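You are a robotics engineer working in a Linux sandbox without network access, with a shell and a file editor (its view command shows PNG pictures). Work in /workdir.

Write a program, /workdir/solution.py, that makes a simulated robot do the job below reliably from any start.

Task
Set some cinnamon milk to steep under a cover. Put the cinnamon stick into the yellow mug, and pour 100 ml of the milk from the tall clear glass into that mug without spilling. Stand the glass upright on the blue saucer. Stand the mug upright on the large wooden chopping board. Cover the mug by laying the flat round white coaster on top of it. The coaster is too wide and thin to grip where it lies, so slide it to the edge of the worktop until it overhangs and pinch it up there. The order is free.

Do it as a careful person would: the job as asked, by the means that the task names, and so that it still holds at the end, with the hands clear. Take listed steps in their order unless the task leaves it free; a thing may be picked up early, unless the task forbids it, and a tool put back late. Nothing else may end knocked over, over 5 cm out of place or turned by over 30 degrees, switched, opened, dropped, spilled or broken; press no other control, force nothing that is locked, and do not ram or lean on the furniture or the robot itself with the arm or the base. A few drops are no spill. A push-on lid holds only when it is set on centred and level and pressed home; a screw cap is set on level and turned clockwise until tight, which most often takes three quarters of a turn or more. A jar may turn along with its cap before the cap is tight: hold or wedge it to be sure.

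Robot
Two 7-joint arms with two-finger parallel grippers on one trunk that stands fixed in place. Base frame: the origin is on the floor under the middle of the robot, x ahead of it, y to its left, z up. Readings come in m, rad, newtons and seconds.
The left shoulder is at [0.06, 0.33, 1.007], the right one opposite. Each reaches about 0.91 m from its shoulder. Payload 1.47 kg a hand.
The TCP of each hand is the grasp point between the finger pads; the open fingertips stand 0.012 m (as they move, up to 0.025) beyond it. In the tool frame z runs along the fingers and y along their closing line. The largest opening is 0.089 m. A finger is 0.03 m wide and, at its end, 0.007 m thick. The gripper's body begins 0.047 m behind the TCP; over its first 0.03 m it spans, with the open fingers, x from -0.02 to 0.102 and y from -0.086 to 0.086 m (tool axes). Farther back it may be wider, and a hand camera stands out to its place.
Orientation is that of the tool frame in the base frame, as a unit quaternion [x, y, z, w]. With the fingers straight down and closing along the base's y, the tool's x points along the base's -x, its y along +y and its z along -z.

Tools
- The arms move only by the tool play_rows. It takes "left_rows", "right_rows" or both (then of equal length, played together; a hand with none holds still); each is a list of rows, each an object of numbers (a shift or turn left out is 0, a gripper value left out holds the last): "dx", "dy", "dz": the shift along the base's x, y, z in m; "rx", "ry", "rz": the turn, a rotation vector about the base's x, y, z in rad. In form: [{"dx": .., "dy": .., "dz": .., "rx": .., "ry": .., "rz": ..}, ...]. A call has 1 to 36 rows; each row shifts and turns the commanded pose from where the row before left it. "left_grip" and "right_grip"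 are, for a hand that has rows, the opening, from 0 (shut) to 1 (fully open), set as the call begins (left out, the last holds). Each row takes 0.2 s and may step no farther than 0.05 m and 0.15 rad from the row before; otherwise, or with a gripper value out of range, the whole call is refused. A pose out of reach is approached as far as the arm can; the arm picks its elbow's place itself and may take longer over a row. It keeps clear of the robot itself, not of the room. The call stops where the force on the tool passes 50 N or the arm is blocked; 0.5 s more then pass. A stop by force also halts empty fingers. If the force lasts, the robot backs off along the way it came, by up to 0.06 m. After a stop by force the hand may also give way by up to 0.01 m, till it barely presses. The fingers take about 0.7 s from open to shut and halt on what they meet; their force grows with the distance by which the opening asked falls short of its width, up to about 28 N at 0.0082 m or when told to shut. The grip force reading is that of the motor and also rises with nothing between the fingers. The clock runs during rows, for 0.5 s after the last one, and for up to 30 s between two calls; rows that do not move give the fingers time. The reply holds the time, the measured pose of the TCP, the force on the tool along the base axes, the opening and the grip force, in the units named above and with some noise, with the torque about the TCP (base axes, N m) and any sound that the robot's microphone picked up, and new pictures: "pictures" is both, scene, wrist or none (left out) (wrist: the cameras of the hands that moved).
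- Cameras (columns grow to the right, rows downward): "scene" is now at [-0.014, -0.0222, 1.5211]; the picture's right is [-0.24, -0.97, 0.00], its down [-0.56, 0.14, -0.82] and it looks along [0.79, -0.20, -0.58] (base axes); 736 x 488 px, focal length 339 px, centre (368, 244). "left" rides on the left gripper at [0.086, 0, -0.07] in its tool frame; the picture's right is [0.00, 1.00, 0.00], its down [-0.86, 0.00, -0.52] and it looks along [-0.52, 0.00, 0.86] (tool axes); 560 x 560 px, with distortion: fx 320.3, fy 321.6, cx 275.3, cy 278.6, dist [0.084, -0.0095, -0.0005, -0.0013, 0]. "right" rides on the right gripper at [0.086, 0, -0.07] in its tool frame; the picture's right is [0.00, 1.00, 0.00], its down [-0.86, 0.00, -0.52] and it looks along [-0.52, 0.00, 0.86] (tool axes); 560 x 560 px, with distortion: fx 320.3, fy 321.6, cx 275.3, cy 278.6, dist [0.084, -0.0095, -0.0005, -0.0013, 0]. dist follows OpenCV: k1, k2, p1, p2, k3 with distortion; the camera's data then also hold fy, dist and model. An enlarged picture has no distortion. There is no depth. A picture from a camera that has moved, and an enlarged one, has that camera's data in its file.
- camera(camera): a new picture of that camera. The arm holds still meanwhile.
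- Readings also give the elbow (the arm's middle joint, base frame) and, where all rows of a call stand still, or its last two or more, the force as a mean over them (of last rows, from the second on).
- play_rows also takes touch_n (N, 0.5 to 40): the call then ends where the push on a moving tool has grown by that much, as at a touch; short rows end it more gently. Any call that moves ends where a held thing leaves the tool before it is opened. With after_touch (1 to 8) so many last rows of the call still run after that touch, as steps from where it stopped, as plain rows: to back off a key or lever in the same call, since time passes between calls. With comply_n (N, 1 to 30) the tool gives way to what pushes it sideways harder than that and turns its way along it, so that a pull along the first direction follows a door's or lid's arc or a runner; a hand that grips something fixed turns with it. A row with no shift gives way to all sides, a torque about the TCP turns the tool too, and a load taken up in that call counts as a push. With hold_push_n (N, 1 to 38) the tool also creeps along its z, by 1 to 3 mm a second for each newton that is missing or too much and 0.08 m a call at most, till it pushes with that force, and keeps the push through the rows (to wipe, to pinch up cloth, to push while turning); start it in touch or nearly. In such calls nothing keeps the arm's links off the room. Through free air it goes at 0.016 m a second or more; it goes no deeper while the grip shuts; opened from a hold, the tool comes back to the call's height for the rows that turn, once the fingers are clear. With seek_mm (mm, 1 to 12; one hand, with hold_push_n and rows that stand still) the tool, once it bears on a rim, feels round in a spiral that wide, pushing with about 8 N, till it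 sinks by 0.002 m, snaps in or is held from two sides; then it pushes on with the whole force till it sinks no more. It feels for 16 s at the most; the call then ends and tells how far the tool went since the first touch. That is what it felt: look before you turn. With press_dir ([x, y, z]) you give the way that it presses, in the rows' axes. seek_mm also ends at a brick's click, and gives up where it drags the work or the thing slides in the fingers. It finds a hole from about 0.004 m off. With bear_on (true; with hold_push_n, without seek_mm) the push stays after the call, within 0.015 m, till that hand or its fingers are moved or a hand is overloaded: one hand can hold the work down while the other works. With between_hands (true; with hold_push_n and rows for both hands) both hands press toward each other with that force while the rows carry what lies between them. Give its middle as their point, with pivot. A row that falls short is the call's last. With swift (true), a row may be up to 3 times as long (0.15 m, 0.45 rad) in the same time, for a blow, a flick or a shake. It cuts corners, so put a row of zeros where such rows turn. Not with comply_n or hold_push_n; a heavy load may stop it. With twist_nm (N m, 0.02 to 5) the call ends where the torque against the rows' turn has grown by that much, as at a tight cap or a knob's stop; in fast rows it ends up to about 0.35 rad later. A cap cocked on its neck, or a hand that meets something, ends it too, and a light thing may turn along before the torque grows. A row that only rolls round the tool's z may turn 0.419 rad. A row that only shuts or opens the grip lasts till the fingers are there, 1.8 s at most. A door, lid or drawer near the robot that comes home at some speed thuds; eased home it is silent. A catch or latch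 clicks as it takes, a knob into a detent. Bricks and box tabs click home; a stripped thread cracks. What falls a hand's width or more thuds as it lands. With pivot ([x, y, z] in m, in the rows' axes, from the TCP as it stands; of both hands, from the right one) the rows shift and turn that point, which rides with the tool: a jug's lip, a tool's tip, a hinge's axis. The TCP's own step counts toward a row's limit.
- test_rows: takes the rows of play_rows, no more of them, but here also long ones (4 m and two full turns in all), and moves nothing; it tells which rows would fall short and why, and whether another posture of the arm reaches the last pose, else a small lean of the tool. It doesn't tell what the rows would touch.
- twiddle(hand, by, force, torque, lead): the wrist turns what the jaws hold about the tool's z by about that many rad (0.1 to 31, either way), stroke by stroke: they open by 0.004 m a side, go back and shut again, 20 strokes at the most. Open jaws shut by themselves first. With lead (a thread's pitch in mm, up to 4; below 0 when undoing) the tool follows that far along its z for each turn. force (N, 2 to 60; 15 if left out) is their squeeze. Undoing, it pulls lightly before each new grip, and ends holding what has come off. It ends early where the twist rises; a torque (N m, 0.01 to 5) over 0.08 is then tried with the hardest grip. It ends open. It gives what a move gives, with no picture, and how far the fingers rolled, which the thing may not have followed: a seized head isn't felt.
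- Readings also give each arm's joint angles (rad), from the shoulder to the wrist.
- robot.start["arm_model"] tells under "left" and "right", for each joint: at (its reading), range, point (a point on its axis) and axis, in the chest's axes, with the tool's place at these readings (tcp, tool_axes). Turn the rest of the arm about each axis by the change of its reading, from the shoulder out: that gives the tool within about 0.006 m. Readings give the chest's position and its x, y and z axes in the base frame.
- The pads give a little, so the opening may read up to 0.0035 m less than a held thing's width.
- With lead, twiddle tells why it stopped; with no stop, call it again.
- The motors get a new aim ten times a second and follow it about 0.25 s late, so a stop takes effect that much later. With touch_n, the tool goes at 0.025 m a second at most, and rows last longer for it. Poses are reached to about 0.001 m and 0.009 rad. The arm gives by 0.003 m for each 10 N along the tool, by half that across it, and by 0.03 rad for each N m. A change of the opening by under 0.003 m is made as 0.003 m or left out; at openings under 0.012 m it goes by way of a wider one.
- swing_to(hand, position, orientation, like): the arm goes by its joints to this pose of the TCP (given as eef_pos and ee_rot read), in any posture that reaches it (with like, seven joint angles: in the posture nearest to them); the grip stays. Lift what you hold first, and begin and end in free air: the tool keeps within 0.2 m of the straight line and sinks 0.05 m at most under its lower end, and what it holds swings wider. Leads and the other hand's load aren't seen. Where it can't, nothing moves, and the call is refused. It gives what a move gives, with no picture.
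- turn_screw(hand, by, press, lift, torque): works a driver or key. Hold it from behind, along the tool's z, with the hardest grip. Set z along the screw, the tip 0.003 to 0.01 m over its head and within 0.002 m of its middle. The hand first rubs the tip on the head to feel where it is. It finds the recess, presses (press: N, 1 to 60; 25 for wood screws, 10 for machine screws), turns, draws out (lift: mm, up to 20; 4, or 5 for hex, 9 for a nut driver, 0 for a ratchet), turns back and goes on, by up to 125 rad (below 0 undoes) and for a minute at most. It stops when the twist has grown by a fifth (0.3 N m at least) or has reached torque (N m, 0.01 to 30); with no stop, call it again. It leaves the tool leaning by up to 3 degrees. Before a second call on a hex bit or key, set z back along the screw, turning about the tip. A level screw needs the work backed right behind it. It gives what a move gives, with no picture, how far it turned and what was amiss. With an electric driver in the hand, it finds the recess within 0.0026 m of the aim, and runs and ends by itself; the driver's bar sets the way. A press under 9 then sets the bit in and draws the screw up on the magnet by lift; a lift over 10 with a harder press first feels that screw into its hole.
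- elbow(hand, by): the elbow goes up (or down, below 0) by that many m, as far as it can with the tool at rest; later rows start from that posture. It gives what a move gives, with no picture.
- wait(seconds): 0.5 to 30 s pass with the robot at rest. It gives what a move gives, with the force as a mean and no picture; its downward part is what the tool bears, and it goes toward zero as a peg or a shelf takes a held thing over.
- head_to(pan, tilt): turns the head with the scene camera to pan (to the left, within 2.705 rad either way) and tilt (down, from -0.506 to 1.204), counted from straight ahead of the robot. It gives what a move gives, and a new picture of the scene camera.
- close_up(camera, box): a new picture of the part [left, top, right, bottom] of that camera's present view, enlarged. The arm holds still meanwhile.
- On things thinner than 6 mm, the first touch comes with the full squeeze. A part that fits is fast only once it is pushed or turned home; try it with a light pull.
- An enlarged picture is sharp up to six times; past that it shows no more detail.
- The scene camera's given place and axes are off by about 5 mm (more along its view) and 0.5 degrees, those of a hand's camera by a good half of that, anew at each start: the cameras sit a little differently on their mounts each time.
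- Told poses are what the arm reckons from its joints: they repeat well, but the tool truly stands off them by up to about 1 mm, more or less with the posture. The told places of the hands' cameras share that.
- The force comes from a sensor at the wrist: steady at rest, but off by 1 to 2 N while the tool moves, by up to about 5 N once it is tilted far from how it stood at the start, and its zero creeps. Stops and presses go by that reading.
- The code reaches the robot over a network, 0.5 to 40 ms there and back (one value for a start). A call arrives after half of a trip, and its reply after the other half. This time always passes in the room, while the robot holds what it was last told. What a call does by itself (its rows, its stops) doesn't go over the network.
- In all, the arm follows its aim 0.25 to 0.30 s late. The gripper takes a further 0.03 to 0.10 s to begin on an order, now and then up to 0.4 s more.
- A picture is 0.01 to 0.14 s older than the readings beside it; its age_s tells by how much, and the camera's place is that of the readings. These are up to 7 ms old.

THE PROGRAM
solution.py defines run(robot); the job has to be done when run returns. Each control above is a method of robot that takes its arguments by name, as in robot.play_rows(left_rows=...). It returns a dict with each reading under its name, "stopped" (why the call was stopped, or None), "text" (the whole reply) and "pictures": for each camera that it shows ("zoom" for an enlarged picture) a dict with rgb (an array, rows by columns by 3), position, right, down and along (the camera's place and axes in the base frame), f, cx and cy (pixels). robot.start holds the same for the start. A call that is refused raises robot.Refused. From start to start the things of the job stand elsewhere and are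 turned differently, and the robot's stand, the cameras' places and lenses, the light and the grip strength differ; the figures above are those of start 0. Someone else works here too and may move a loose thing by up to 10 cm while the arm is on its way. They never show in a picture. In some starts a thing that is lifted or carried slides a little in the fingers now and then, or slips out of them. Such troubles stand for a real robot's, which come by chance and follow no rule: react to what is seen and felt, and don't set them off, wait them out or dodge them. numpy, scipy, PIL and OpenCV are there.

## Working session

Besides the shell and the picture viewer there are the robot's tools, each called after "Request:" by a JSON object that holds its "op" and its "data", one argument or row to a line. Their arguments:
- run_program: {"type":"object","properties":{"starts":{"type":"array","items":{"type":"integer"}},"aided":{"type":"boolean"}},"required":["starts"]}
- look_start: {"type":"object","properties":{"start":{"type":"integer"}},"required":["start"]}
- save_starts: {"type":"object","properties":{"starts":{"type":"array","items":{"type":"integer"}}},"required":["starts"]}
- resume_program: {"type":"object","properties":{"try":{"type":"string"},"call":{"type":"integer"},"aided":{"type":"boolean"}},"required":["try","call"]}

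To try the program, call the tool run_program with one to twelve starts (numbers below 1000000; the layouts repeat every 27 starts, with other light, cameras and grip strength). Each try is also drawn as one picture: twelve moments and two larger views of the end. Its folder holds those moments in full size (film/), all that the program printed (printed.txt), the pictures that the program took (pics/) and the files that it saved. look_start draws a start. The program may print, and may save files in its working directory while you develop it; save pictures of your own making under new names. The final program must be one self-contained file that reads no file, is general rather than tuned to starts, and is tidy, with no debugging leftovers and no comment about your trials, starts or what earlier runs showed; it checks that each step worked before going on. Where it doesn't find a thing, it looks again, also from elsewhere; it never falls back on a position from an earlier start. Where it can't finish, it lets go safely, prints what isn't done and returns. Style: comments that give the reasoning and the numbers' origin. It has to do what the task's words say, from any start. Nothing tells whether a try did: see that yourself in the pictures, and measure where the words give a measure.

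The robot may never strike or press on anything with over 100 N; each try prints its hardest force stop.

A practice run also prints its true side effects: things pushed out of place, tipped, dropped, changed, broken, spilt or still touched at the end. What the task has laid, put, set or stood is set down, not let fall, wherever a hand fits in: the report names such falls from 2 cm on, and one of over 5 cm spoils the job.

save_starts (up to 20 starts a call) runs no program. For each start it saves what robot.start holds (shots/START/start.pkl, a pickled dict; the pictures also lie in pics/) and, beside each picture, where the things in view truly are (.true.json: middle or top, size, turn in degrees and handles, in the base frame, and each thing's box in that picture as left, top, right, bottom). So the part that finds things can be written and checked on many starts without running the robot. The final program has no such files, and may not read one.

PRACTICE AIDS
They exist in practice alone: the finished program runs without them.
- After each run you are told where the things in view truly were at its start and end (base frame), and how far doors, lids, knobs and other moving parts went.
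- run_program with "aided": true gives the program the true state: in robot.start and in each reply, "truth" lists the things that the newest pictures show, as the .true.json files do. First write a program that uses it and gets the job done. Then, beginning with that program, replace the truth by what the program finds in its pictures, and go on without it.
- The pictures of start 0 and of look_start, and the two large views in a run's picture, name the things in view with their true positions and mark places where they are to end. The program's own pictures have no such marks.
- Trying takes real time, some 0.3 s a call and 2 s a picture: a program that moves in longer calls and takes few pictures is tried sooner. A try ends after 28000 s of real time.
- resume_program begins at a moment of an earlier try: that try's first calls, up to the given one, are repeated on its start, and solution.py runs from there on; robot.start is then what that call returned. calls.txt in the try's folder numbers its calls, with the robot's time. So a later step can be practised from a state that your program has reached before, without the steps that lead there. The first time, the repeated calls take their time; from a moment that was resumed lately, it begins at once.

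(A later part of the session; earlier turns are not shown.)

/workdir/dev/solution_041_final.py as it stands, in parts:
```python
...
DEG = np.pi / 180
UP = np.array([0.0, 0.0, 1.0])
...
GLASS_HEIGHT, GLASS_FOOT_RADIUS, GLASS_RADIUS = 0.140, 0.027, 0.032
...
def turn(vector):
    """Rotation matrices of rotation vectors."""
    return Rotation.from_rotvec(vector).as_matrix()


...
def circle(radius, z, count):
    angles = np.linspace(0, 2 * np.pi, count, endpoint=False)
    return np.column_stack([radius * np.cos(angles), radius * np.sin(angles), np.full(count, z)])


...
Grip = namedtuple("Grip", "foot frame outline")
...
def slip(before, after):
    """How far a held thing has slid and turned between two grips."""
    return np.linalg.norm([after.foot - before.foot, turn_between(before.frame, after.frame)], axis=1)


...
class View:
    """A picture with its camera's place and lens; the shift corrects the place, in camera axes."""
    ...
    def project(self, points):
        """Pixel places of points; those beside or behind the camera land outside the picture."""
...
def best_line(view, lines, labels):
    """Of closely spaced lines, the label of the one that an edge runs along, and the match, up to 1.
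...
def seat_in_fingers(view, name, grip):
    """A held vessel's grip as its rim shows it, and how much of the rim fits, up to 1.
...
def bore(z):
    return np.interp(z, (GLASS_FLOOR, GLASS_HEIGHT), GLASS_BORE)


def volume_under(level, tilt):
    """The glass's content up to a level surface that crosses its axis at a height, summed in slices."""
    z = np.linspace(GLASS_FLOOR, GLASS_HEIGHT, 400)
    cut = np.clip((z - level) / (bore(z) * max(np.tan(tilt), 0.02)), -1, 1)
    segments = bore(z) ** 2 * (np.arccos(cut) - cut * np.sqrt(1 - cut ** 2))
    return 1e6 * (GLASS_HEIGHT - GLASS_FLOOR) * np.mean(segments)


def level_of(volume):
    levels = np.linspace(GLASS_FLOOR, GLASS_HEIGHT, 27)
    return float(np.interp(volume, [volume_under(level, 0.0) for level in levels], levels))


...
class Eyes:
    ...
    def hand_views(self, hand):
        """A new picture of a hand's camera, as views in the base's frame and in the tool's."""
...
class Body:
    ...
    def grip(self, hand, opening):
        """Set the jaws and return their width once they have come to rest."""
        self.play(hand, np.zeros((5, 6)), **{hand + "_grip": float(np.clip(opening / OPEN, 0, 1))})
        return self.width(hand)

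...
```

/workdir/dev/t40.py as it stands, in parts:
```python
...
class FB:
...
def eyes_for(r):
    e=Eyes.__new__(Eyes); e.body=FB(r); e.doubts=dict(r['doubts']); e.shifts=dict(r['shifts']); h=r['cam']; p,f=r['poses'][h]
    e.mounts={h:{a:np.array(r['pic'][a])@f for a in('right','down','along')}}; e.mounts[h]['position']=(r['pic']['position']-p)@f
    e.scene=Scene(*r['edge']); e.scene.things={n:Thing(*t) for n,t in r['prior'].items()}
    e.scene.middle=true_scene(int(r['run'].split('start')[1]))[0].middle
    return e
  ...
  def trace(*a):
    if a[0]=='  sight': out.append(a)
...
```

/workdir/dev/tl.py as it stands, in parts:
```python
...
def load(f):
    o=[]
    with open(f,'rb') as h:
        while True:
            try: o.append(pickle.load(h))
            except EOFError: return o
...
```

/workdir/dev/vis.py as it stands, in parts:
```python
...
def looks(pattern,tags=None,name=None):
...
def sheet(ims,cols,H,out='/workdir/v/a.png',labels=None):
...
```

```bash
cd /workdir/dev; cat t84.py; sed -n 1,112p ../src/d_moves.py
```

```text
exec(open("tl.py").read())
def vol_seen(view,grip,up,tilt_off,volume,half=35):
    up=up@grip.frame; t=np.arccos(up[2])+tilt_off; toward=bearing(-up)
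    angles=toward+np.linspace(-half,half,60)*DEG
    vols=np.maximum(volume+np.arange(-25,25,0.25),3)
    ls=np.interp(vols,vols[::11],[level_at(v,t) for v in vols[::11]])
    lines=[]
    for l in ls:
        z=np.full(len(angles),l)
        for _ in range(6): z=l+np.interp(z,(-1,1),(0.025-1.01*0.005/0.13,0.025+0.99*0.005/0.13))*np.tan(t)*np.cos(angles-toward)
        lines.append(np.column_stack([bore(z)*np.cos(angles),bore(z)*np.sin(angles),z]))
    lines=np.array(lines)@grip.frame.T+grip.foot
    found,match=best_line(view,lines[:,None],vols)
    return found,match,lines[np.argmin(np.abs(vols-found))],lines[100]
def level_at(volume,tilt):
    levels=np.linspace(-0.2,GLASS_HEIGHT,120)
    return float(np.interp(volume,[volume_under(l,tilt) for l in levels],levels))
ims=[];lab=[];rows=[]
for d in sorted(glob.glob('/workdir/runs/043_start*')):
    R=load(d+'/tilts.pkl'); tr=open(d+'/trace.txt').read(); P=list(looks(d.split('/')[-1]))
    groups=[]
    for r in R:
        if r['tag']=='pre' and (not groups or groups[-1][-1]['tag']!='pre' or r['time']-groups[-1][-1]['time']>10): groups.append([])
        groups[-1].append(r)
    groups=[g for g in groups if any(r['tag']=='end' for r in g)]
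    for g,m in zip(groups,re.finditer(r'^tilt (\S+) (\S+) keep (\S+) slant (\S+)',tr,re.M)):
        V1=[float(a) for a,b in re.findall(r'^gauge (\S+) (\S+)',tr[m.end():],re.M) if float(b)>.48][0]; V0=g[0]['milk']
        pre=offset([r for r in g if r['tag']=='pre'])[0]; post=offset([r for r in g if r['tag'] in('post','end')])[0]
        if abs(pre-post)>0.6: continue
        pics=[r['pic'] for r in g if r['pic']]; k=max(i for i,p in enumerate(P[:pics[0]-1]) if p['tag']=='seat')
        row=[pre,V0,V1]
        for i,off,V in ((k,pre,V0),(pics[1]-1,post,V1),(pics[2]-1,post,V1),(pics[2],post,V1)):
            r=P[i]; e=eyes_for(r); view,near=e.hand_views(r['cam']); g0=Grip(*g[0]['grip']); grip,share=seat_in_fingers(near,'glass',g0)
            v,match,line,nom=vol_seen(near,grip,r['poses'][r['cam']][1][2],off*DEG,V); row+=[v-V,match]
            im=np.ascontiguousarray(near.rgb.astype(np.uint8))
            for L_,col in ((line,(255,0,0)),(nom,(0,0,255))):
                for p in near.project(L_[::4]): cv2.circle(im,tuple(int(x) for x in p),1,col,-1)
            ims.append(im[110:410,130:430]); lab.append(r['id'])
        print(d[-3:],np.round(row,2)); rows.append(row)
sheet(ims[:24],6,300,labels=lab)
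a=np.array(rows); print(a.mean(0),a.std(0))
# ---------------------------------------------------------------------------------------------
# The scene, and the ways in which each stage of the job can be done
# ---------------------------------------------------------------------------------------------

# "foot" is the middle of a thing's underside; "yaw" points along the stick or to the handle.
Thing = namedtuple("Thing", "foot yaw")

# A held thing's foot and axes in the tool frame, and its outline as spheres in its own axes.
Grip = namedtuple("Grip", "foot frame outline")

# Where a hand's swings begin and end: they may sink 0.05, and the glass is 0.14 tall.
HIGH = TOP + 0.25

# Side grips, as (pitch of the fingers, height of the TCP, how far it stops short of the axis, cost).
# Each is as low as the palm, 0.047 behind the TCP, allows: the more of a vessel stands above the
# pads, the further it can slide before it is lost, and the flatter the fingers, the more does.
SIDE_GRIPS = {"mug": ((12 * DEG, 0.048, 0.007, 0.0), (20 * DEG, 0.055, 0.008, 1.0),
                      (30 * DEG, 0.060, 0.008, 1.6), (45 * DEG, 0.070, 0.005, 3.2),
                      (62 * DEG, 0.066, 0.005, 3.2)),
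              "glass": ((20 * DEG, 0.070, 0.005, 0.0), (26 * DEG, 0.075, 0.007, 0.3))}
WIDTHS = {"mug": 0.080, "glass": 0.059, "stick": STICK_WIDTH, "coaster": COASTER_HEIGHT}
STAND_OFF = 0.085       # from here the open fingertips are 0.03 clear of the mug
CARRY = 0.035           # vessels are carried low, just over the board and saucer, in case they slip

STICK_OPENING = 0.036   # leaves 0.012 to either side of the stick
STICK_END = 0.014       # the stick is held this far from its end, so that the rest can hang down
FINGER_HALF = 0.015     # half the width of a finger

OVERHANG_DEPTH = 0.024  # the coaster's middle stays this far on the worktop: 0.042 overhangs
PINCH_OPENING = 0.04
PINCH_RADIUS = MUG_RADIUS + 0.005   # the lower fingertip has to stay outside the mug's rim

MOST_TILT = 88 * DEG    # the glass is all but empty there


def fan(middle, reach, step):
    """Angles to both sides of a middle one, each with a small cost for its distance from it."""
    count = int(round(reach / step))
    return [(middle + k * step, 0.15 * (k * step) ** 2) for k in range(-count, count + 1)]


def outline(name, yaw=0.0):
    """A thing's outline as spheres about its foot; yaw turns the mug's handle."""
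    if name == "mug":
        handle = [heading(yaw) * (HANDLE_REACH - 0.012) + UP * z for z in (0.025, 0.047, 0.069)]
        return np.vstack([spheres(circle(MUG_RADIUS, 0, 10), 0), spheres(handle, 0.012),
                          spheres(UP * MUG_HEIGHT / 2, MUG_RADIUS),
                          spheres(circle(MUG_RADIUS, MUG_HEIGHT, 10), 0)])
    if name == "glass":
        return np.vstack([spheres(circle(GLASS_FOOT_RADIUS, 0, 8), 0),
                          spheres(np.outer((0.03, 0.055, 0.08, 0.108), UP), (0.028, 0.029, 0.030, 0.031)),
                          spheres(circle(GLASS_RADIUS, GLASS_HEIGHT, 8), 0)])
    if name == "coaster":
        return spheres(circle(COASTER_RADIUS, 0, 14), 0)
    return spheres([(x, 0, STICK_HEIGHT / 2) for x in (-0.035, 0, 0.035)], STICK_HEIGHT / 2)


def grip_on(foot, axes, shape, place, frame):
    """The grip of a tool at (place, frame) on a thing at (foot, axes)."""
    return Grip((foot - place) @ frame, frame.T @ axes, shape)


def slip(before, after):
    """How far a held thing has slid and turned between two grips."""
    return np.linalg.norm([after.foot - before.foot, turn_between(before.frame, after.frame)], axis=1)


def carrying(grip, foot, axes, width, touch=()):
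    """The leg that brings a held thing to a foot and axes."""
    frame = axes @ grip.frame.T
    load = spheres(grip.outline[:, :3] @ grip.frame.T + grip.foot, grip.outline[:, 3])
    return Leg(foot - frame @ grip.foot, frame, width, load, touch)


class Scene:
    """What is known of the worktop and the things on it."""

    def __init__(self, facing, edge):
        self.facing, self.edge = facing, edge       # the front edge: its inward bearing and distance
        self.inward, self.leftward = heading(facing), heading(facing + np.pi / 2)
        self.middle = 0.0           # where along that edge the worktop's middle is, to about 0.05
        self.things = {}
        self.missing = set()        # things that were searched for in vain; they stay as obstacles
        self.spiced = False         # whether the stick is in the mug
        self.filled = None          # the milk that the glass held at first
        self.milk = None            # and what it holds now

    def knows(self, *names):
        return all(name in self.things and name not in self.missing for name in names)

    def spice(self):
        self.spiced = True
        self.things.pop("stick", None)

    def poured(self):
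        """A pour is true to about 4 ml, so 5 ml short is not topped up; an empty glass gives no more."""
        return self.filled is not None and self.milk < max(self.filled - DOSE + 5, 10)

    def covered(self):
        return "coaster" in self.things and self.things["coaster"].foot[2] > TOP + MUG_HEIGHT / 2

    def depth(self, point):
        """How far a point lies behind the front edge."""
        return float(np.dot(point, self.inward)) - self.edge

    def spot(self, along, depth):
        """The point of the worktop at a place along its edge and a depth behind it."""
        return self.leftward * along + self.inward * (self.edge + depth) + UP * TOP

    def within_ends(self, points, margin):
        return np.abs(points @ self.leftward - self.middle) < TOP_WIDTH / 2 - margin
```

```bash
cd /workdir/dev; cat tl.py; cat t81.py; cat ed.py; grep -n "def circle" -A8 ../src/b_geometry.py; grep -n "^def turn" -A8 ../src/b_geometry.py
```

```text
exec(open('t40.py').read().split("if __name__")[0])
def load(f):
    o=[]
    with open(f,'rb') as h:
        while True:
            try: o.append(pickle.load(h))
            except EOFError: return o
def offset(rs):
    ds=np.arange(-8,8,0.01); ll=np.zeros_like(ds)
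    for r in rs:
        t=r['truth']
        if not t: continue
        ll+=-np.maximum(np.abs(r['told']/DEG+ds-t['tilt'])-0.5,0)**2/(2*0.05**2)
    w=np.exp(ll-ll.max()); return (w*ds).sum()/w.sum(),ll.max()
exec(open('vis.py').read())
import re
def load(f):
    o=[]
    with open(f,'rb') as h:
        while True:
            try: o.append(pickle.load(h))
            except EOFError: return o
if __name__=='__main__':
  for d in sorted(glob.glob('/workdir/runs/'+sys.argv[1]+'_start*'))[:int(sys.argv[2])]:
    print(d)
    for r in load(d+'/tilts.pkl'):
        t=r['truth']
        print(r['tag'],r['time'],round(r['told']/DEG,2),t and (t['tilt'],t['centre'],t['foot_top_z'],t['yaw']),r['force'],r['torque'],r['width'],r['ff'])
def sub(f,a,b,n=1):
    s=open('/workdir/src/'+f).read(); assert s.count(a)>=1,(f,a); assert n==0 or s.count(a)==n,(f,a,s.count(a)); open('/workdir/src/'+f,'w').write(s.replace(a,b))
def between(f,a,b,new):
    s=open('/workdir/src/'+f).read(); i=s.index(a); j=s.index(b,i) if b else len(s); open('/workdir/src/'+f,'w').write(s[:i]+new+s[j:])
39:def circle(radius, z, count):
40-    angles = np.linspace(0, 2 * np.pi, count, endpoint=False)
41-    return np.column_stack([radius * np.cos(angles), radius * np.sin(angles), np.full(count, z)])
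42-
43-
44-class Arm:
45-    """Kinematics of one arm from the robot's own model, for many postures at once."""
46-
47-    def __init__(self, start, hand):
22:def turn(vector):
23-    """Rotation matrices of rotation vectors."""
24-    return Rotation.from_rotvec(vector).as_matrix()
25-
26-
27:def turn_between(start, end):
28-    """Rotation vectors, about the base's axes, that carry one orientation into another."""
29-    return Rotation.from_matrix(end @ np.swapaxes(start, -1, -2)).as_rotvec()
30-
31-
32-def tool_frame(azimuth, pitch, roll=0.0):
33-    """Fingers pointing along an azimuth, pitched down; with no roll the camera is on top."""
34-    z = heading(azimuth) * np.cos(pitch) - UP * np.sin(pitch)
35-    y = heading(azimuth - np.pi / 2)
```

```bash
cd /workdir/dev; export OMP_NUM_THREADS=1; sed -n 1,25p t40.py; cat > t85.py <<'E'
# cache: upright in-hand pictures before and after each pour, with the standing gauges
exec(open('tl.py').read())
import re
out=[]
for d in sorted(glob.glob('/workdir/runs/03[3-9]_start*')+glob.glob('/workdir/runs/04[023]_start*')):
    if not os.path.exists(d+'/looks.pkl'): continue
    L_=open(d+'/trace.txt').read().splitlines(); name=d.split('/')[-1]; P=None
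    V=None; before=None; after=None; first=None
    for l in L_:
        m=re.match(r'PIC (\d+) (\w+) (\S+)',l)
        if m:
            i=int(m.group(1)); st=m.group(3)
            if 'pour_milk/pick_vessel/secure' in st: first=i; after=None
            if 'pour_milk/convey/unshifted' in st: before=i
            if 'pour_milk/secure' in st: after=i
        m=re.match(r'gauge (\S+) (\S+)',l)
        if m and float(m.group(2))>.48:
            if after and before and V:
                P=P or list(looks(name))
                rec=dict(id=name,V0=V,V1=float(m.group(1)))
                for k,i in (('first',first),('before',before),('after',after)):
                    r=P[i-1]; e=eyes_for(r); view,near=e.hand_views(r['cam']); g=Grip(*r['grip']); g2,share=seat_in_fingers(near,'glass',g)
                    rec[k]=dict(id=r['id'],near={**near.__dict__,'rgb':near.rgb.astype(np.uint8),'clear':near.clear.astype(np.uint8)},old=tuple(g),grip=tuple(g2),share=share,pose=r['poses'][r['cam']],width=r['widths'][r['cam']])
                out.append(rec); print(name,V,rec['V1'],flush=True)
            V=float(m.group(1)); after=before=None
pickle.dump(out,open('inhand.pkl','wb'))
E
time python t85.py | wc -l
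```

```text
# replay the logged "moved" looks
exec(open('vis.py').read())
import re
class FB:
    def __init__(s,r): s.r=r
    def picture(s,h): return s.r['pic']
    def width(s,h): return s.r['widths'][h]
    def pose(s,h): return s.r['poses'][h]
def eyes_for(r):
    e=Eyes.__new__(Eyes); e.body=FB(r); e.doubts=dict(r['doubts']); e.shifts=dict(r['shifts']); h=r['cam']; p,f=r['poses'][h]
    e.mounts={h:{a:np.array(r['pic'][a])@f for a in('right','down','along')}}; e.mounts[h]['position']=(r['pic']['position']-p)@f
    e.scene=Scene(*r['edge']); e.scene.things={n:Thing(*t) for n,t in r['prior'].items()}
    e.scene.middle=true_scene(int(r['run'].split('start')[1]))[0].middle
    return e
if __name__=='__main__':
  out=[]
  def trace(*a):
    if a[0]=='  sight': out.append(a)
  for pat in sys.argv[1:]:
    milk={}
    for r in looks(pat):
        if 'moved' not in r['stack'] or r['cam'] not in HANDS: continue
        if r['run'] not in milk:
            g=re.findall(r'^gauge (\S+) (\S+)',open('../runs/'+r['run']+'/trace.txt').read(),re.M); milk[r['run']]=next((float(a) for a,b in g if float(b)>.48),160)
        e=eyes_for(r); held=r['name']; tgt={'mug':'board','stick':'mug','coaster':'mug','glass':'saucer' if 'deliver' in r['stack'] else 'mug'}[held]
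109
real	1m33.579s
user	1m31.223s
sys	0m4.230s
```

```bash
cd /workdir/dev; export OMP_NUM_THREADS=1; cat > t86.py <<'E'
exec(open('vis.py').read())
D=pickle.load(open('inhand.pkl','rb'))
def V(d):
    v=View.__new__(View); v.__dict__.update(d['near']); v.rgb=v.rgb.astype(np.float32); v.clear=v.clear.astype(np.float32); return v
def arcs(grip,levels,tilts,half):
    # far arc of the surface for each (level, tilt about the rim's centre)
    centre=grip.foot+grip.frame[:,2]*GLASS_HEIGHT
    a=np.linspace(-half,half,50)*DEG
    z=np.asarray(levels)[:,None,None]
    pts=bore(z)*np.stack([np.cos(a),np.sin(a),0*a],-1)+(z-GLASS_HEIGHT)*UP
    return centre+(pts@grip.frame.T)@np.swapaxes(turn(np.outer(tilts,(0,1,0))),1,2)
if __name__=='__main__':
  rows=[];ims=[];lab=[]
  for r in D:
    b,a=r['before'],r['after']; g=Grip(*b['grip']); g1=Grip(*a['grip'])
    vb,va=V(b),V(a)
    tilts=np.arange(-5,5,0.05)*DEG; l0=level_of(r['V0'])
    lines=arcs(g,np.full(len(tilts),l0),tilts,55); t,m0=best_line(vb,lines[:,None],tilts); lb=lines[np.argmin(np.abs(tilts-t))]
    levels=level_of(r['V1'])+np.arange(-0.014,0.014,0.0002); res=[]
    for gg in (g1,g):
        lines=arcs(gg,levels,np.full(len(levels),t),45); l,m1=best_line(va,lines[:,None],levels); res+=[volume_under(l,0)-r['V1'],m1]
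    sl=slip(g,g1)
    rows.append([r['V0'],r['V1'],t/DEG,m0,*res,sl[0]*1000,sl[1]/DEG]); print(r['id'],np.round(rows[-1],2))
    for v,L_,d in ((vb,lb,b),(va,lines[np.argmin(np.abs(levels-l))],a)):
        im=np.ascontiguousarray(v.rgb.astype(np.uint8))
        for p in v.project(L_[::4]): cv2.circle(im,tuple(int(x) for x in p),1,(255,0,0),-1)
        ims.append(im[220:440,165:385]); lab.append(d['id'])
  a=np.array(rows); ok=(a[:,8]<2)&(a[:,9]<.5); print(ok.sum(),np.median(a[ok],0),a[ok].std(0))
  sheet(ims[-40:],8,220,labels=lab[-40:])
E
python t86.py
```

```text
033_start0 [155.75  53.72   1.08   0.74   0.9    0.9   -0.96   0.9    0.41   0.  ]
033_start1 [167.23  68.63   0.43   0.75  -6.47   0.75   4.65   0.71   3.52   1.5 ]
033_start2 [132.8   33.5    0.91   0.76   7.15   0.41   7.79   0.41   0.14   0.  ]
033_start20 [150.33  48.2    0.69   0.73   8.68   0.58   6.44   0.58   0.59   0.  ]
033_start21 [128.99  31.14   1.54   0.76  -1.21   0.83  -1.65   0.83   0.4    0.  ]
033_start22 [132.46  32.99   0.37   0.84  10.79   0.58   6.01   0.59   1.27   0.  ]
033_start23 [144.15  37.3    0.96   0.68   3.47   0.46   5.15   0.44   0.48   0.  ]
033_start24 [145.08  44.23  -0.38   0.56  12.38   0.49   7.54   0.51   1.48   0.  ]
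033_start25 [131.2   32.84   1.17   0.63  25.62   0.47  24.7    0.47   0.25   0.  ]
033_start26 [185.48  76.35  -0.49   0.63   9.76   0.3    0.58   0.27   0.58   0.  ]
033_start3 [141.95  41.94   0.66   0.79   2.3    0.51   0.07   0.55   0.47   0.  ]
033_start4 [148.91  62.76   0.76   0.77   1.82   0.56   9.77   0.64   3.18   1.92]
033_start4 [64.44 46.4   0.79  0.64  3.79  0.5  -7.86  0.47  0.5   0.  ]
034_start108 [171.76  75.18   0.35   0.67 -19.89   0.8   14.6    0.67  11.64   6.09]
034_start109 [174.31  66.44   0.18   0.31   6.03   0.49   7.69   0.5    0.46   0.  ]
034_start110 [176.45 100.24  -0.11   0.75 -10.93   0.79  17.41   0.82  12.59   6.46]
034_start110 [101.4   77.06   1.15   0.7    2.79   0.72   0.88   0.73   0.51   0.  ]
034_start111 [167.06  82.98   0.84   0.65  -0.46   0.63   8.09   0.62   3.86   2.59]
034_start111 [83.42 62.97  1.36  0.66 -0.6   0.54 -0.76  0.5   0.69  0.  ]
034_start112 [186.46 116.66   0.47   0.68   1.33   0.71  14.86   0.69   9.07   5.09]
034_start112 [116.93  87.35   1.12   0.74  -0.16   0.58  -1.3    0.56   0.37   0.  ]
034_start113 [170.25  69.44   1.11   0.86  -4.45   0.51  -3.97   0.5    0.69   0.  ]
034_start115 [161.38  63.31   0.72   0.73   4.41   0.45   4.88   0.45   0.17   0.  ]
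034_start116 [147.11  47.34   1.4    0.44  -0.84   0.53  -1.34   0.53   0.21   0.  ]
034_start118 [166.28  63.41   1.8    0.66  -1.34   0.52  -2.4    0.52   0.61   0.  ]
034_start120 [170.49  74.42   0.65   0.64   8.34   0.43   5.68   0.44   0.83   0.  ]
034_start126 [131.24  49.02   0.03   0.77 -22.03   0.7   28.87   0.57  18.36   7.77]
034_start126 [50.58 33.14  1.03  0.65  0.75  0.83 -1.52  0.83  0.81  0.  ]
034_start127 [181.81  79.85   0.58   0.7    1.96   0.54   1.35   0.52   0.48   0.  ]
036_start114 [179.08  86.21   0.86   0.98  14.67   0.84  12.05   0.91   0.72   0.  ]
036_start114 [87.22 73.63  0.73  0.73  2.28  0.75  2.17  0.78  0.24  0.  ]
036_start116 [146.87  45.33   1.48   0.58  -1.36   0.56  -4.6    0.58   0.65   0.  ]
036_start117 [152.09  52.25   0.94   0.85  -0.34   0.56   0.94   0.57   0.43   0.  ]
036_start119 [141.71  40.71   0.57   0.75  -1.31   0.54  -2.61   0.53   0.3    0.  ]
036_start121 [152.22  55.91   0.67   0.84   4.05   0.75   3.47   0.75   0.22   0.  ]
036_start122 [186.48  80.9   -0.     0.61   5.43   0.63   6.23   0.64   0.64   0.  ]
036_start123 [164.71  66.89   1.21   0.86   0.63   0.74   1.48   0.68   0.6    0.  ]
036_start124 [139.6   43.03   0.34   0.63  -5.85   0.45  -5.     0.47   0.45   0.  ]
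036_start125 [153.42  54.83   1.16   0.47  -9.89   0.41 -12.29   0.37   0.44   0.  ]
036_start128 [179.91  83.41   0.44   0.69   5.85   0.7    5.64   0.69   0.22   0.  ]
036_start129 [181.74  77.92   3.62   0.26 -14.25   0.81 -13.71   0.8    0.3    0.  ]
036_start130 [144.26  47.12   0.29   0.71 -22.46   0.68   5.82   0.6    8.25   4.08]
037_start125 [154.62  64.35   0.68   0.6    2.18   0.35  16.48   0.4    5.25   2.6 ]
037_start125 [ 65.46  52.2    0.46   0.41 -19.94   0.35  13.53   0.39   8.57   3.84]
037_start131 [141.51  57.29   0.63   0.8  -12.62   0.44  12.     0.51   8.69   4.46]
037_start131 [57.44 40.6   1.51  0.76  0.41  0.82 -0.66  0.82  1.69  0.  ]
037_start132 [161.29  65.6    2.     0.77  14.14   0.58   9.99   0.68   1.24   0.  ]
037_start133 [160.12  56.34  -0.29   0.88 -19.58   0.59  14.85   0.57  10.56   5.09]
037_start134 [133.96  32.88   0.81   0.67 -10.21   0.41  22.12   0.55   6.96   3.67]
037_start135 [180.84  84.94   1.5    0.72   0.73   0.58  -0.18   0.52   0.67   0.  ]
037_start136 [142.78  51.01   1.16   0.69 -21.84   0.56 -21.48   0.56   0.18   0.  ]
037_start136 [50.34 43.09  1.06  0.7  -0.35  0.77  0.23  0.76  0.19  0.  ]
037_start137 [145.79  40.72   0.77   0.88   2.59   0.64   5.99   0.62   0.94   0.  ]
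037_start138 [149.95  51.88   0.73   0.7  -26.54   0.43 -26.81   0.42   0.53   0.  ]
037_start139 [136.5   48.89   0.46   0.76 -10.48   0.53  13.96   0.55   7.69   3.74]
037_start139 [50.02 41.25  0.79  0.54  3.74  0.53  1.07  0.53  0.61  0.  ]
037_start140 [163.19  64.79   0.5    0.74   4.62   0.41   5.36   0.4    0.38   0.  ]
037_start141 [154.44  52.02   0.94   0.81   3.85   0.7   -7.95   0.64   0.53   0.  ]
038_start129 [181.12  80.97   0.98   0.66   1.74   0.73   1.34   0.7    0.21   0.  ]
038_start137 [144.84  40.95   0.99   0.84   4.6    0.58   3.84   0.58   0.4    0.  ]
038_start138 [149.87  49.13   0.68   0.64 -26.65   0.4  -26.23   0.4    0.44   0.  ]
038_start142 [164.12  68.12   0.73   0.83   2.26   0.53   0.68   0.51   0.52   0.  ]
038_start143 [177.    69.92   1.3    0.63  -3.92   0.76  -3.38   0.75   0.36   0.  ]
038_start144 [181.14  82.51   0.49   0.6    8.55   0.42  12.35   0.48   0.96   0.  ]
038_start145 [173.91  77.65   1.06   0.73   5.14   0.75   5.13   0.72   0.47   0.  ]
038_start146 [161.64  58.69  -0.26   0.83   8.63   0.7    5.92   0.74   0.66   0.  ]
038_start147 [143.7   52.23   0.85   0.47  10.51   0.33   4.09   0.32   1.5    0.  ]
038_start147 [51.05 46.02  0.46  0.58  2.34  0.48  1.22  0.49  0.52  0.  ]
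038_start148 [184.32  75.58   0.55   0.6    5.27   0.57   3.21   0.54   0.75   0.  ]
038_start149 [161.01  57.07   1.05   0.48   1.43   0.56  -0.4    0.56   0.53   0.  ]
038_start150 [148.87  46.52   0.24   0.8    7.44   0.74   7.     0.76   0.49   0.  ]
039_start143 [176.7   69.62   0.88   0.6    0.74   0.75   0.84   0.76   0.34   0.  ]
039_start148 [184.12  78.01   1.15   0.61   3.16   0.59   3.13   0.6    0.5    0.  ]
039_start151 [153.16  49.14   0.43   0.6   -0.46   0.57   0.11   0.56   0.11   0.  ]
039_start152 [135.03  28.82   1.33   0.51 -22.38   0.63 -22.27   0.66   0.82   0.  ]
039_start153 [147.83  39.36   1.28   0.74   2.47   0.79   3.27   0.78   0.94   0.  ]
039_start154 [150.82  48.65   0.31   0.74  -0.26   0.59  -2.27   0.61   0.5    0.  ]
039_start155 [131.47  30.05   1.06   0.73 -23.84   0.48 -25.47   0.48   0.57   0.  ]
039_start156 [129.41  25.8    1.56   0.74  -0.6    0.75  -1.06   0.75   0.1    0.  ]
039_start157 [144.24  37.51   1.62   0.66   0.46   0.69  -2.48   0.68   0.72   0.  ]
039_start158 [180.41  80.52   0.7    0.71   3.65   0.57   2.83   0.57   0.36   0.  ]
039_start159 [138.2   40.     1.6    0.78   1.95   0.83   1.01   0.81   0.27   0.  ]
039_start160 [152.83  41.5   -0.38   0.89   7.89   0.72   7.07   0.73   0.3    0.  ]
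042_start161 [147.53  42.48   0.91   0.63  -0.42   0.76  28.19   0.67  10.56   3.56]
042_start162 [162.06  59.55   1.02   0.9    0.78   0.9    0.04   0.89   0.18   0.  ]
042_start163 [153.76  48.05   0.88   0.65   2.01   0.61   0.8    0.59   0.44   0.  ]
042_start164 [172.98  76.76   0.66   0.72   5.79   0.74   5.98   0.74   0.18   0.  ]
042_start165 [156.85  58.09   0.85   0.66   0.84   0.64   2.78   0.65   0.55   0.  ]
042_start166 [157.63  50.92   2.18   0.68  -8.06   0.57  -5.81   0.57   0.71   0.  ]
042_start167 [156.4   56.1    1.08   0.73  -7.32   0.45  -7.95   0.46   0.23   0.  ]
042_start168 [166.53  64.44   1.01   0.86   2.71   0.76   0.84   0.77   0.47   0.  ]
042_start169 [185.9   87.15   0.69   0.74   4.4    0.67   2.7    0.67   0.62   0.  ]
042_start170 [147.04  44.45   0.8    0.76  -0.19   0.74  -0.93   0.74   0.25   0.  ]
042_start171 [141.69  40.94   0.71   0.72   7.57   0.43  -0.86   0.36   0.55   0.  ]
042_start172 [170.58  52.44   0.57   0.74  -2.61   0.32  -2.33   0.34   0.46   0.  ]
043_start172 [171.37  65.13   0.34   0.8    3.38   0.48   1.98   0.49   0.64   0.  ]
043_start173 [133.25  32.86   0.92   0.64 -23.1    0.53 -24.21   0.52   0.32   0.  ]
043_start174 [163.94  93.7    0.14   0.6    0.22   0.77   6.82   0.68   9.94   3.92]
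043_start174 [94.18 59.89  0.42  0.59 -0.02  0.48 -0.92  0.47  0.41  0.  ]
043_start175 [180.78  77.72   1.25   0.58  -1.07   0.69  -1.39   0.69   0.3    0.  ]
043_start176 [136.7   27.91   0.4    0.74   8.56   0.48   7.09   0.49   0.4    0.  ]
043_start177 [143.87  41.5    2.21   0.38  -9.94   0.48 -11.85   0.48   0.85   0.  ]
043_start178 [164.04  61.68   1.86   0.61  -6.09   0.53  -7.14   0.56   0.8    0.  ]
043_start179 [181.74  80.17   0.56   0.8    2.88   0.46   3.21   0.46   0.09   0.  ]
043_start180 [151.97  52.77   0.49   0.74   0.01   0.65  27.65   0.81   8.82   4.76]
043_start181 [161.42  57.86   1.33   0.68  -4.09   0.71  -5.36   0.7    0.33   0.  ]
043_start182 [133.78  35.76   0.83   0.73   3.33   0.4    3.15   0.4    0.17   0.  ]
043_start183 [181.64  91.61   1.48   0.67  -5.27   0.76   6.11   0.7    4.96   2.36]
043_start183 [89.66 78.47  1.8   0.62 -0.9   0.77 -2.38  0.76  0.43  0.  ]
91 [152.2231  53.7197   0.8823   0.703    1.956    0.5726   0.8027   0.5672   0.4723   0.    ] [33.1522 16.8493  0.589   0.1236  8.5913  0.1398  8.3516  0.1431  0.3029  0.    ]
```

View /workdir/v/a.png

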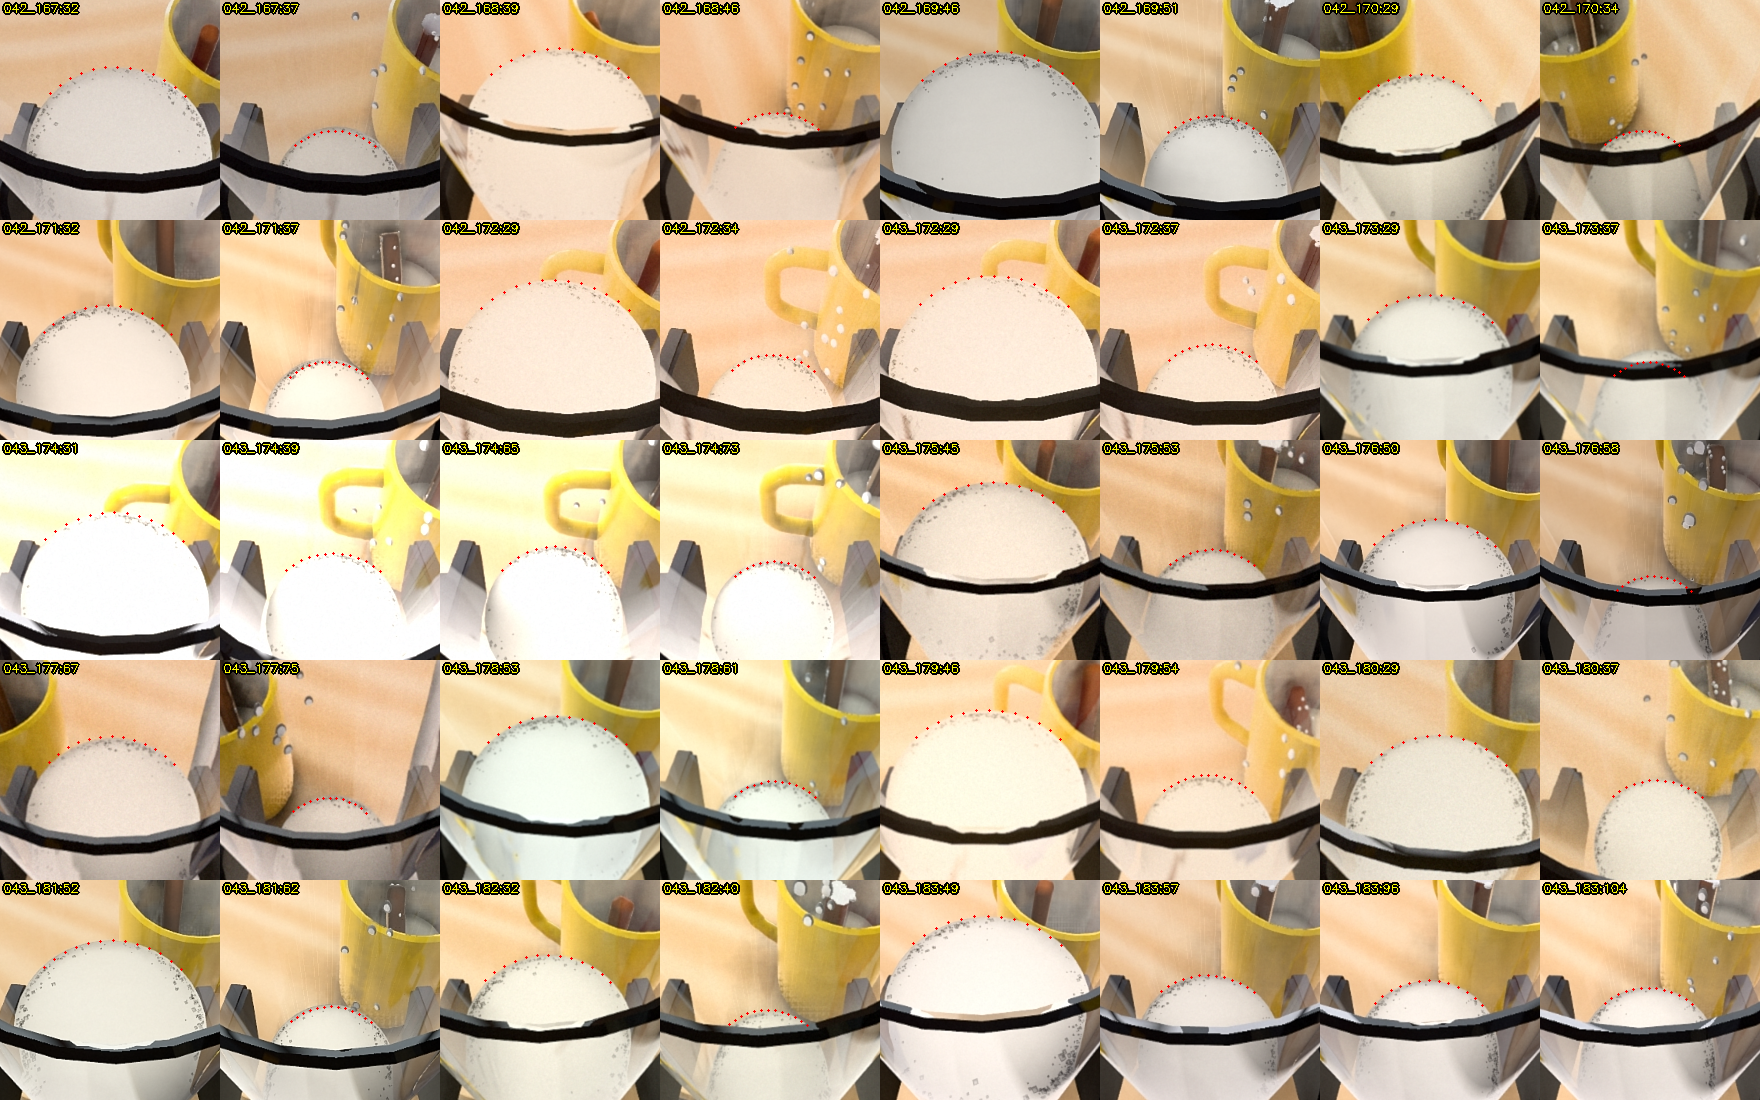

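```bash
cd /workdir/dev; export OMP_NUM_THREADS=1; python t72.py | awk '{print}' | cut -c1-150 | (head -12; echo ...; tail -42)
```

```text
034_start112 left [ 86.4577 -28.      -0.0756   0.0577  24.7      0.0152 -30.2069   0.       0.0007]
043_start174 left [ 63.9427 -45.       0.1628   0.0576  25.8      0.0079 -29.7545   0.       0.0027]
034_start110 left [ 76.4524 -28.       0.2583   0.0577  19.8      0.0124 -23.7838   0.       0.0013]
034_start126 right [ 31.2389 -28.       0.0357   0.0564  24.9      0.0133 -17.7798   0.       0.003 ]
s/031_start9 left [ 55.7513 -28.      -0.0256   0.0567  23.4      0.0014 -16.056    0.       0.0014]
034_start111 left [ 67.0618 -28.      -0.2471   0.0592  28.4      0.0041 -15.9151   0.       0.0003]
037_start131 right [ 41.5078 -28.       0.2136   0.0588  26.2      0.0091 -15.7859   0.       0.003 ]
s/033_start4 left [ 48.9055 -28.      -0.2092   0.0575  24.5      0.0032 -13.8566   0.       0.0024]
037_start139 left [ 36.5014 -28.       0.0516   0.0576  25.5      0.0075 -12.391    0.       0.0032]
043_start183 right [ 81.6442 -28.      -0.0136   0.0588  27.8      0.0008  -9.9662   0.       0.0017]
037_start125 left [ 54.6196 -45.      -0.1013   0.0592  23.9      0.0053  -9.731    0.       0.0019]
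038_start147 left [ 43.7022 -45.       0.0349   0.0576  24.3      0.0014  -8.5313   0.       0.003 ]
...
038_start149 left [ 61.0133 -28.       0.1164   0.0584  26.7      0.0004   3.9461   0.       0.0025]
039_start151 left [ 53.1604 -28.      -0.141    0.0589  27.7      0.0002   4.0178   0.       0.0028]
/032_start15 left [ 71.1964 -28.       0.0813   0.0592  27.8      0.0004   4.0714   0.       0.0011]
040_start128 left [ 79.3588 -45.      -0.1866   0.0591  27.7      0.0002   4.1201   0.       0.0016]
037_start137 left [ 44.9332 -28.      -0.0497   0.0585  27.5      0.0002   4.2108   0.8557   0.0013]
040_start148 left [ 84.2304 -45.      -0.1122   0.0583  22.5      0.0004   4.9513   0.       0.003 ]
/032_start16 left [ 80.1653 -28.      -0.0555   0.0593  28.1      0.0002   5.0146   0.       0.0008]
036_start122 left [ 86.4765 -28.       0.2246   0.0583  27.4      0.0001   5.5777   0.       0.0022]
042_start163 left [53.7604 28.      0.4946  0.0595 28.2     0.0002  5.7069  0.      0.0012]
037_start134 left [ 38.7074 -45.      -0.2364   0.0577  21.4      0.002    5.8311  -4.7492   0.0023]
043_start177 left [47.4119 45.     -0.0151  0.059  27.9     0.0004  5.9069 -3.5442  0.0008]
039_start148 left [ 84.1236 -28.      -0.0459   0.0576  19.5      0.0004   6.1118   0.       0.0031]
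039_start152 left [ 35.0298 -45.       0.3037   0.0592  22.3      0.0001   6.2106   0.       0.001 ]
043_start172 left [ 71.374  -45.      -0.447    0.0592  26.1      0.0003   6.2467   0.       0.0013]
043_start181 left [ 64.4194 -28.      -0.3273   0.0593  28.3      0.0003   6.5548  -2.9958   0.0014]
039_start157 left [ 44.2425 -28.      -0.1415   0.0573  23.5      0.0004   6.7337   0.       0.0009]
043_start176 left [ 34.6707 -28.       0.2596   0.058   26.       0.0002   6.7651   2.0276   0.0017]
/033_start23 right [ 44.1496 -28.      -0.1808   0.0589  19.5      0.0001   6.8539   0.       0.0011]
038_start143 left [76.9955 28.      0.1175  0.0596 27.9     0.0006  7.0734  0.      0.0016]
039_start143 left [76.6973 28.     -0.0097  0.0596 27.8     0.0003  7.0744  0.      0.0013]
042_start161 left [ 49.6144 -45.      -0.0316   0.0569  23.8      0.0064   7.136   -2.0812   0.0025]
039_start153 right [ 47.0073 -28.       0.241    0.0581  24.2      0.0011   7.6488   0.8215   0.0012]
034_start109 left [74.314  58.      0.223   0.0591 27.6     0.0004  7.8752  0.      0.0004]
/033_start26 left [ 84.2434 -45.       0.2483   0.0573  22.5      0.       7.8964   1.232    0.0016]
038_start148 left [ 84.321  -28.       0.2896   0.0576  19.2      0.0008   8.7441   0.       0.0034]
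/031_start12 left [ 54.5816 -45.       0.2286   0.0567  22.3      0.       9.1624  -0.7153   0.0018]
/031_start18 right [ 72.8318 -28.      -0.2182   0.0564  24.1      0.       9.4155   0.       0.002 ]
042_start166 left [ 60.7641 -28.       0.3084   0.059   23.8      0.0003   9.8485  -3.137    0.0006]
039_start160 left [ 52.8305 -28.       0.3638   0.0592  27.4      0.0002  11.3331   0.       0.0018]
042_start172 left [ 70.5784 -45.       0.2818   0.0592  26.2      0.0005  18.1427   0.       0.0012]
105 1.3220542857142867 4.945453602634946
keep 0.14
slant 0.1
dtilt 0.31
width 0.09
force -0.04
slid -0.24
err 1.0
dg -0.13
stood 0.04
abs slant 0.02438163175488956
[1.4156 0.038  7.7714 0.5241 0.0154] 4.640137290854318
```

```bash
cd /workdir/dev; ls -t | head -70 | tr '\n' ' '; echo; cat > t87.py <<'E'
exec(open('vis.py').read())
for r in looks('043_start175'):
    if r['id'].endswith(':53') or r['id'].endswith(':45'):
        for t in r['truth']: 
            if t['name'] in ('tall glass','yellow mug') or 'milk' in t['name']: print(t)
        print([t['name'] for t in r['truth']])
E
python t87.py; ls ../runs/043_start175; cat ../runs/043_start175/printed.txt; grep -l -i "mug.*level\|level.*mug\|force" t6*.py t7*.py t8*.py
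```

```text
t86.py inhand.pkl t85.py t84.py tl.py t83.py t82.py t81.py x_tilt.py t80.py src_041 solution_041_final.py tidy1.py src_pre_tidy t78.py t77.py e.py solution_038.py src_038 t76.py t75.py t74.py t73.py t72.py t71.py t70.py t69.py t68.py t67.py t66.py t65.py e64.py t64.py t63.py logger.py e63.py t62.py e62.py t61.py e61.py solution_034.py t60.py summ.sh e54.py held.pkl t54.py e53.py t59.py e52.py t58.py t57.py t56.py t55.py t53.py e51.py t52.py t51.py t50.py e50.py t44.py t43.pkl t43.py ps0a.txt ps0b.txt plansim.py x_touch.py t42.py t41.py t40.py vis.py 
{'name': 'yellow mug', 'centre': [0.627, -0.048, 0.974], 'size': [0.117, 0.078, 0.092], 'yaw': -39.0, 'tilt': 0, 'foot_top_z': [0.928, 1.02], 'handles': [[0.667, -0.081, 0.98]]}
{'name': 'tall glass', 'centre': [0.631, 0.06, 1.026], 'size': [0.064, 0.061, 0.14], 'yaw': -76.0, 'tilt': 0, 'foot_top_z': [0.956, 1.096]}
['cinnamon stick', 'yellow mug', 'tall glass', 'saucer', 'large chopping board', 'coaster', 'large chopping board']
{'name': 'yellow mug', 'centre': [0.627, -0.048, 0.974], 'size': [0.117, 0.078, 0.092], 'yaw': -39.0, 'tilt': 0, 'foot_top_z': [0.928, 1.02], 'handles': [[0.667, -0.081, 0.98]]}
{'name': 'tall glass', 'centre': [0.633, 0.059, 1.025], 'size': [0.064, 0.061, 0.14], 'yaw': -76.0, 'tilt': 1, 'foot_top_z': [0.954, 1.096]}
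['cinnamon stick', 'yellow mug', 'tall glass', 'saucer', 'large chopping board', 'coaster', 'large chopping board']
calls.txt
film
film.png
looks.pkl
moves.txt
pics
printed.txt
solution.py
tilts.pkl
trace.txt
Trouble: the right arm has no clear way on from where it is.
Done: 103 ml of milk steep under the coaster.
t72.py
t81.py
```

```bash
cd /workdir/dev; for f in t77.py t78.py t83.py t76.py t75.py t74.py t73.py t71.py t70.py; do echo "== $f"; head -c 700 $f; echo; done; grep -l "mug" t*.py x_*.py | xargs grep -l "level" 
```

```text
== t77.py
import numpy as np
a=np.load('/tmp/k.npy'); k=(a[:,4]<0.001)&np.isfinite(a[:,8]); a=a[k]; y=a[:,0]-6*a[:,1]; print(len(y),y.std())
for nm,phi in (('pour',a[:,8]-a[:,7]),('jaws',a[:,8])):
  res=[]
  for n in range(1,41):
    X=np.c_[np.ones(len(y)),np.cos(np.radians(n*phi)),np.sin(np.radians(n*phi))]; c=np.linalg.lstsq(X,y,rcond=None)[0]; res.append(((y-X@c).std().round(2),n,c.round(1)))
  print(nm,sorted(res,key=lambda r:r[0])[:4])
res=[]
for n in range(1,41):
    phi=a[:,8]; w=a[:,9]*1000; X=np.c_[np.ones(len(y)),np.cos(np.radians(n*phi)),np.sin(np.radians(n*phi))]; c=np.linalg.lstsq(X,w,rcond=None)[0]; res.append(((w-X@c).std().round(2),n,c.round(1)))
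print('width',w.std(),sorted(res,key=l
== t78.py
exec(open('t40.py').read().split("if __name__")[0])
D=pickle.load(open('/tmp/k1.pkl','rb'))+pickle.load(open('/tmp/k2.pkl','rb'))
rows=[]
for d in D:
    if np.linalg.norm(d['slid'])>0.001: continue
    row=[d['keep']-d['V1']-6*(d['act']-d['end'])]
    for key in('r0','r','r2','r3'):
        r=d[key]; g=Grip(*d['r']['grip']); told=np.arccos(min(1,(r['poses'][r['cam']][1]@g.frame)[2,2]))/DEG
        t=[t for t in r['truth'] if t['name']=='tall glass']
        row.append(t[0]['tilt']-told if t else np.nan)
    rows.append(row+[d['V0'],d['keep']]); print(d['r']['id'],np.round(rows[-1],2))
a=np.array(rows); a=a[np.isfinite(a).all(1)]; print(a.mean(0),a.std(0)); print(np.corrcoef(a.T)[0])
X=np.c_
== t83.py
exec(open('t81.py').read().split("if __name__")[0])
ims=[];lab=[]
for s in sys.argv[1:]:
    d='043_start'+s; R=load('/workdir/runs/'+d+'/tilts.pkl'); P=list(looks(d))
    pics=[r['pic'] for r in R if r['pic']][:3]
    k=max(i for i,p in enumerate(P[:pics[0]-1]) if p['tag']=='seat')
    for i in [k]+[p-1 for p in pics]: ims.append(P[i]['pic']['rgb']); lab.append(P[i]['id'])
sheet(ims,4,450,labels=lab)

== t76.py
exec(open('t40.py').read().split("if __name__")[0])
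D=pickle.load(open('/tmp/k1.pkl','rb'))+pickle.load(open('/tmp/k2.pkl','rb'))
rows=[];cache={}
for d in D:
    r=d['r']; k=int(r['id'].split(':')[1]); h=r['cam']
    R=[]
    with open('/workdir/runs/'+r['run']+'/looks.pkl','rb') as f:
        for i in range(k): q=pickle.load(f); q['pic']=None; R.append(q)
    seats=[q for q in R if q['tag']=='seat' and 'pick_vessel' in q['stack']][-2:]
    g=Grip(*r['grip']); Rk=r['poses'][h][1]; ua=g.frame[:,2]; tilt=lambda u:np.arccos((Rk@u)[2]/np.linalg.norm(u))/DEG
    u=seats[0]['poses'][h][1][2]; uy=u*(1,0,1); ux=ua+u*(0,1,0)
    # yaw of the facets against the jaws
    T=true_things(seats[0]['truth'
== t75.py
exec(open('t40.py').read().split("if __name__")[0])
D=pickle.load(open('/tmp/k1.pkl','rb'))+pickle.load(open('/tmp/k2.pkl','rb'))
def level_at(volume,tilt):
    levels=np.linspace(-0.05,GLASS_HEIGHT,60)
    return float(np.interp(volume,[volume_under(l,tilt) for l in levels],levels))
def tilt_seen(view,grip,up,volume,half=50):
    up=up@grip.frame; told=np.arccos(up[2]); toward=bearing(-up)
    angles=toward+np.linspace(-half,half,60)*DEG
    tilts=told+np.arange(-6,6,0.1)*DEG
    ls=np.interp(tilts,tilts[::17],[level_at(volume,t) for t in tilts[::17]])
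    lines=[]
    for t,l in zip(tilts,ls):
        z=np.full(len(angles),l)
        for _ in range(4): z=l+bore(z)*np.tan(t)*np.cos(angles-t
== t74.py
# collect knee pictures with the outcome of the pour that followed
exec(open('t40.py').read().split("if __name__")[0])
out=[]
for d in sorted(glob.glob('/workdir/runs/'+sys.argv[1])):
    try: t=open(d+'/trace.txt').read()
    except: continue
    R=None
    for m in re.finditer(r'^tilt (\S+) (\S+) keep (\S+) slant (\S+)',t,re.M):
        end,act,keep,slant=map(float,m.groups())
        before=t[:m.start()]; after=t[m.end():]; n=re.search(r'^tilt',after,re.M); after=after[:n.start()] if n else after
        g=[(float(a),float(b)) for a,b in re.findall(r'^gauge (\S+) (\S+)',after,re.M) if float(b)>.48]
        if not g: continue
        gs=[float(a) for a,b in re.findall(r'^gauge (\S+) (\S+)'
== t73.py
exec(open('vis.py').read())
ims=[];lab=[]
for run in ('038_start148','038_start143','038_start142','038_start129','038_start147','037_start135'):
    R=[r for r in looks(run,('seat',),'glass')]
    k=max(i for i,r in enumerate(R[:8]) if 'pour' in r['stack'])
    for r in (R[k],R[k+1]): ims.append(r['pic']['rgb']); lab.append(r['id'])
sheet(ims,4,460,labels=lab)

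== t71.py
exec(open('vis.py').read())
import re
R=list(looks('038_start148'))
for r in R:
    if r['tag']=='gauge' or (r['tag']=='seat' and r['name']=='glass'):
        print(r['id'],r['tag'],[t for t in r['truth'] if 'glass' in t['name'] or 'mug' in t['name']])

== t70.py
import pickle,numpy as np,collections
o=pickle.load(open('/tmp/n1.pkl','rb'))+pickle.load(open('/tmp/n2.pkl','rb'))
g=collections.defaultdict(list)
for r in o:
    st=r[3]
    kind='knee' if 'pour/' in st else 'moved' if 'moved' in st else 'find-mug' if ('find' in st and 'mug_to_board' in st) else 'other'
    g[(r[1],r[2],kind)].append(r)
for k,v in sorted(g.items(),key=str):
    a=np.array([x[4:] for x in v],float)
    print(k,len(v))
    for i in range(3):
        vis=a[:,0]>0.95
        print('   v',i,'true(all)',np.percentile(a[:,1+3*i],[0,2,10,50]).round(2),'true(vis %d)'%vis.sum(),np.percentile(a[vis,1+3*i],[0,2,10,50]).round(2) if vis.any() else None,'false',np.percentile(a[:,2+3*i],[
t10.py
```

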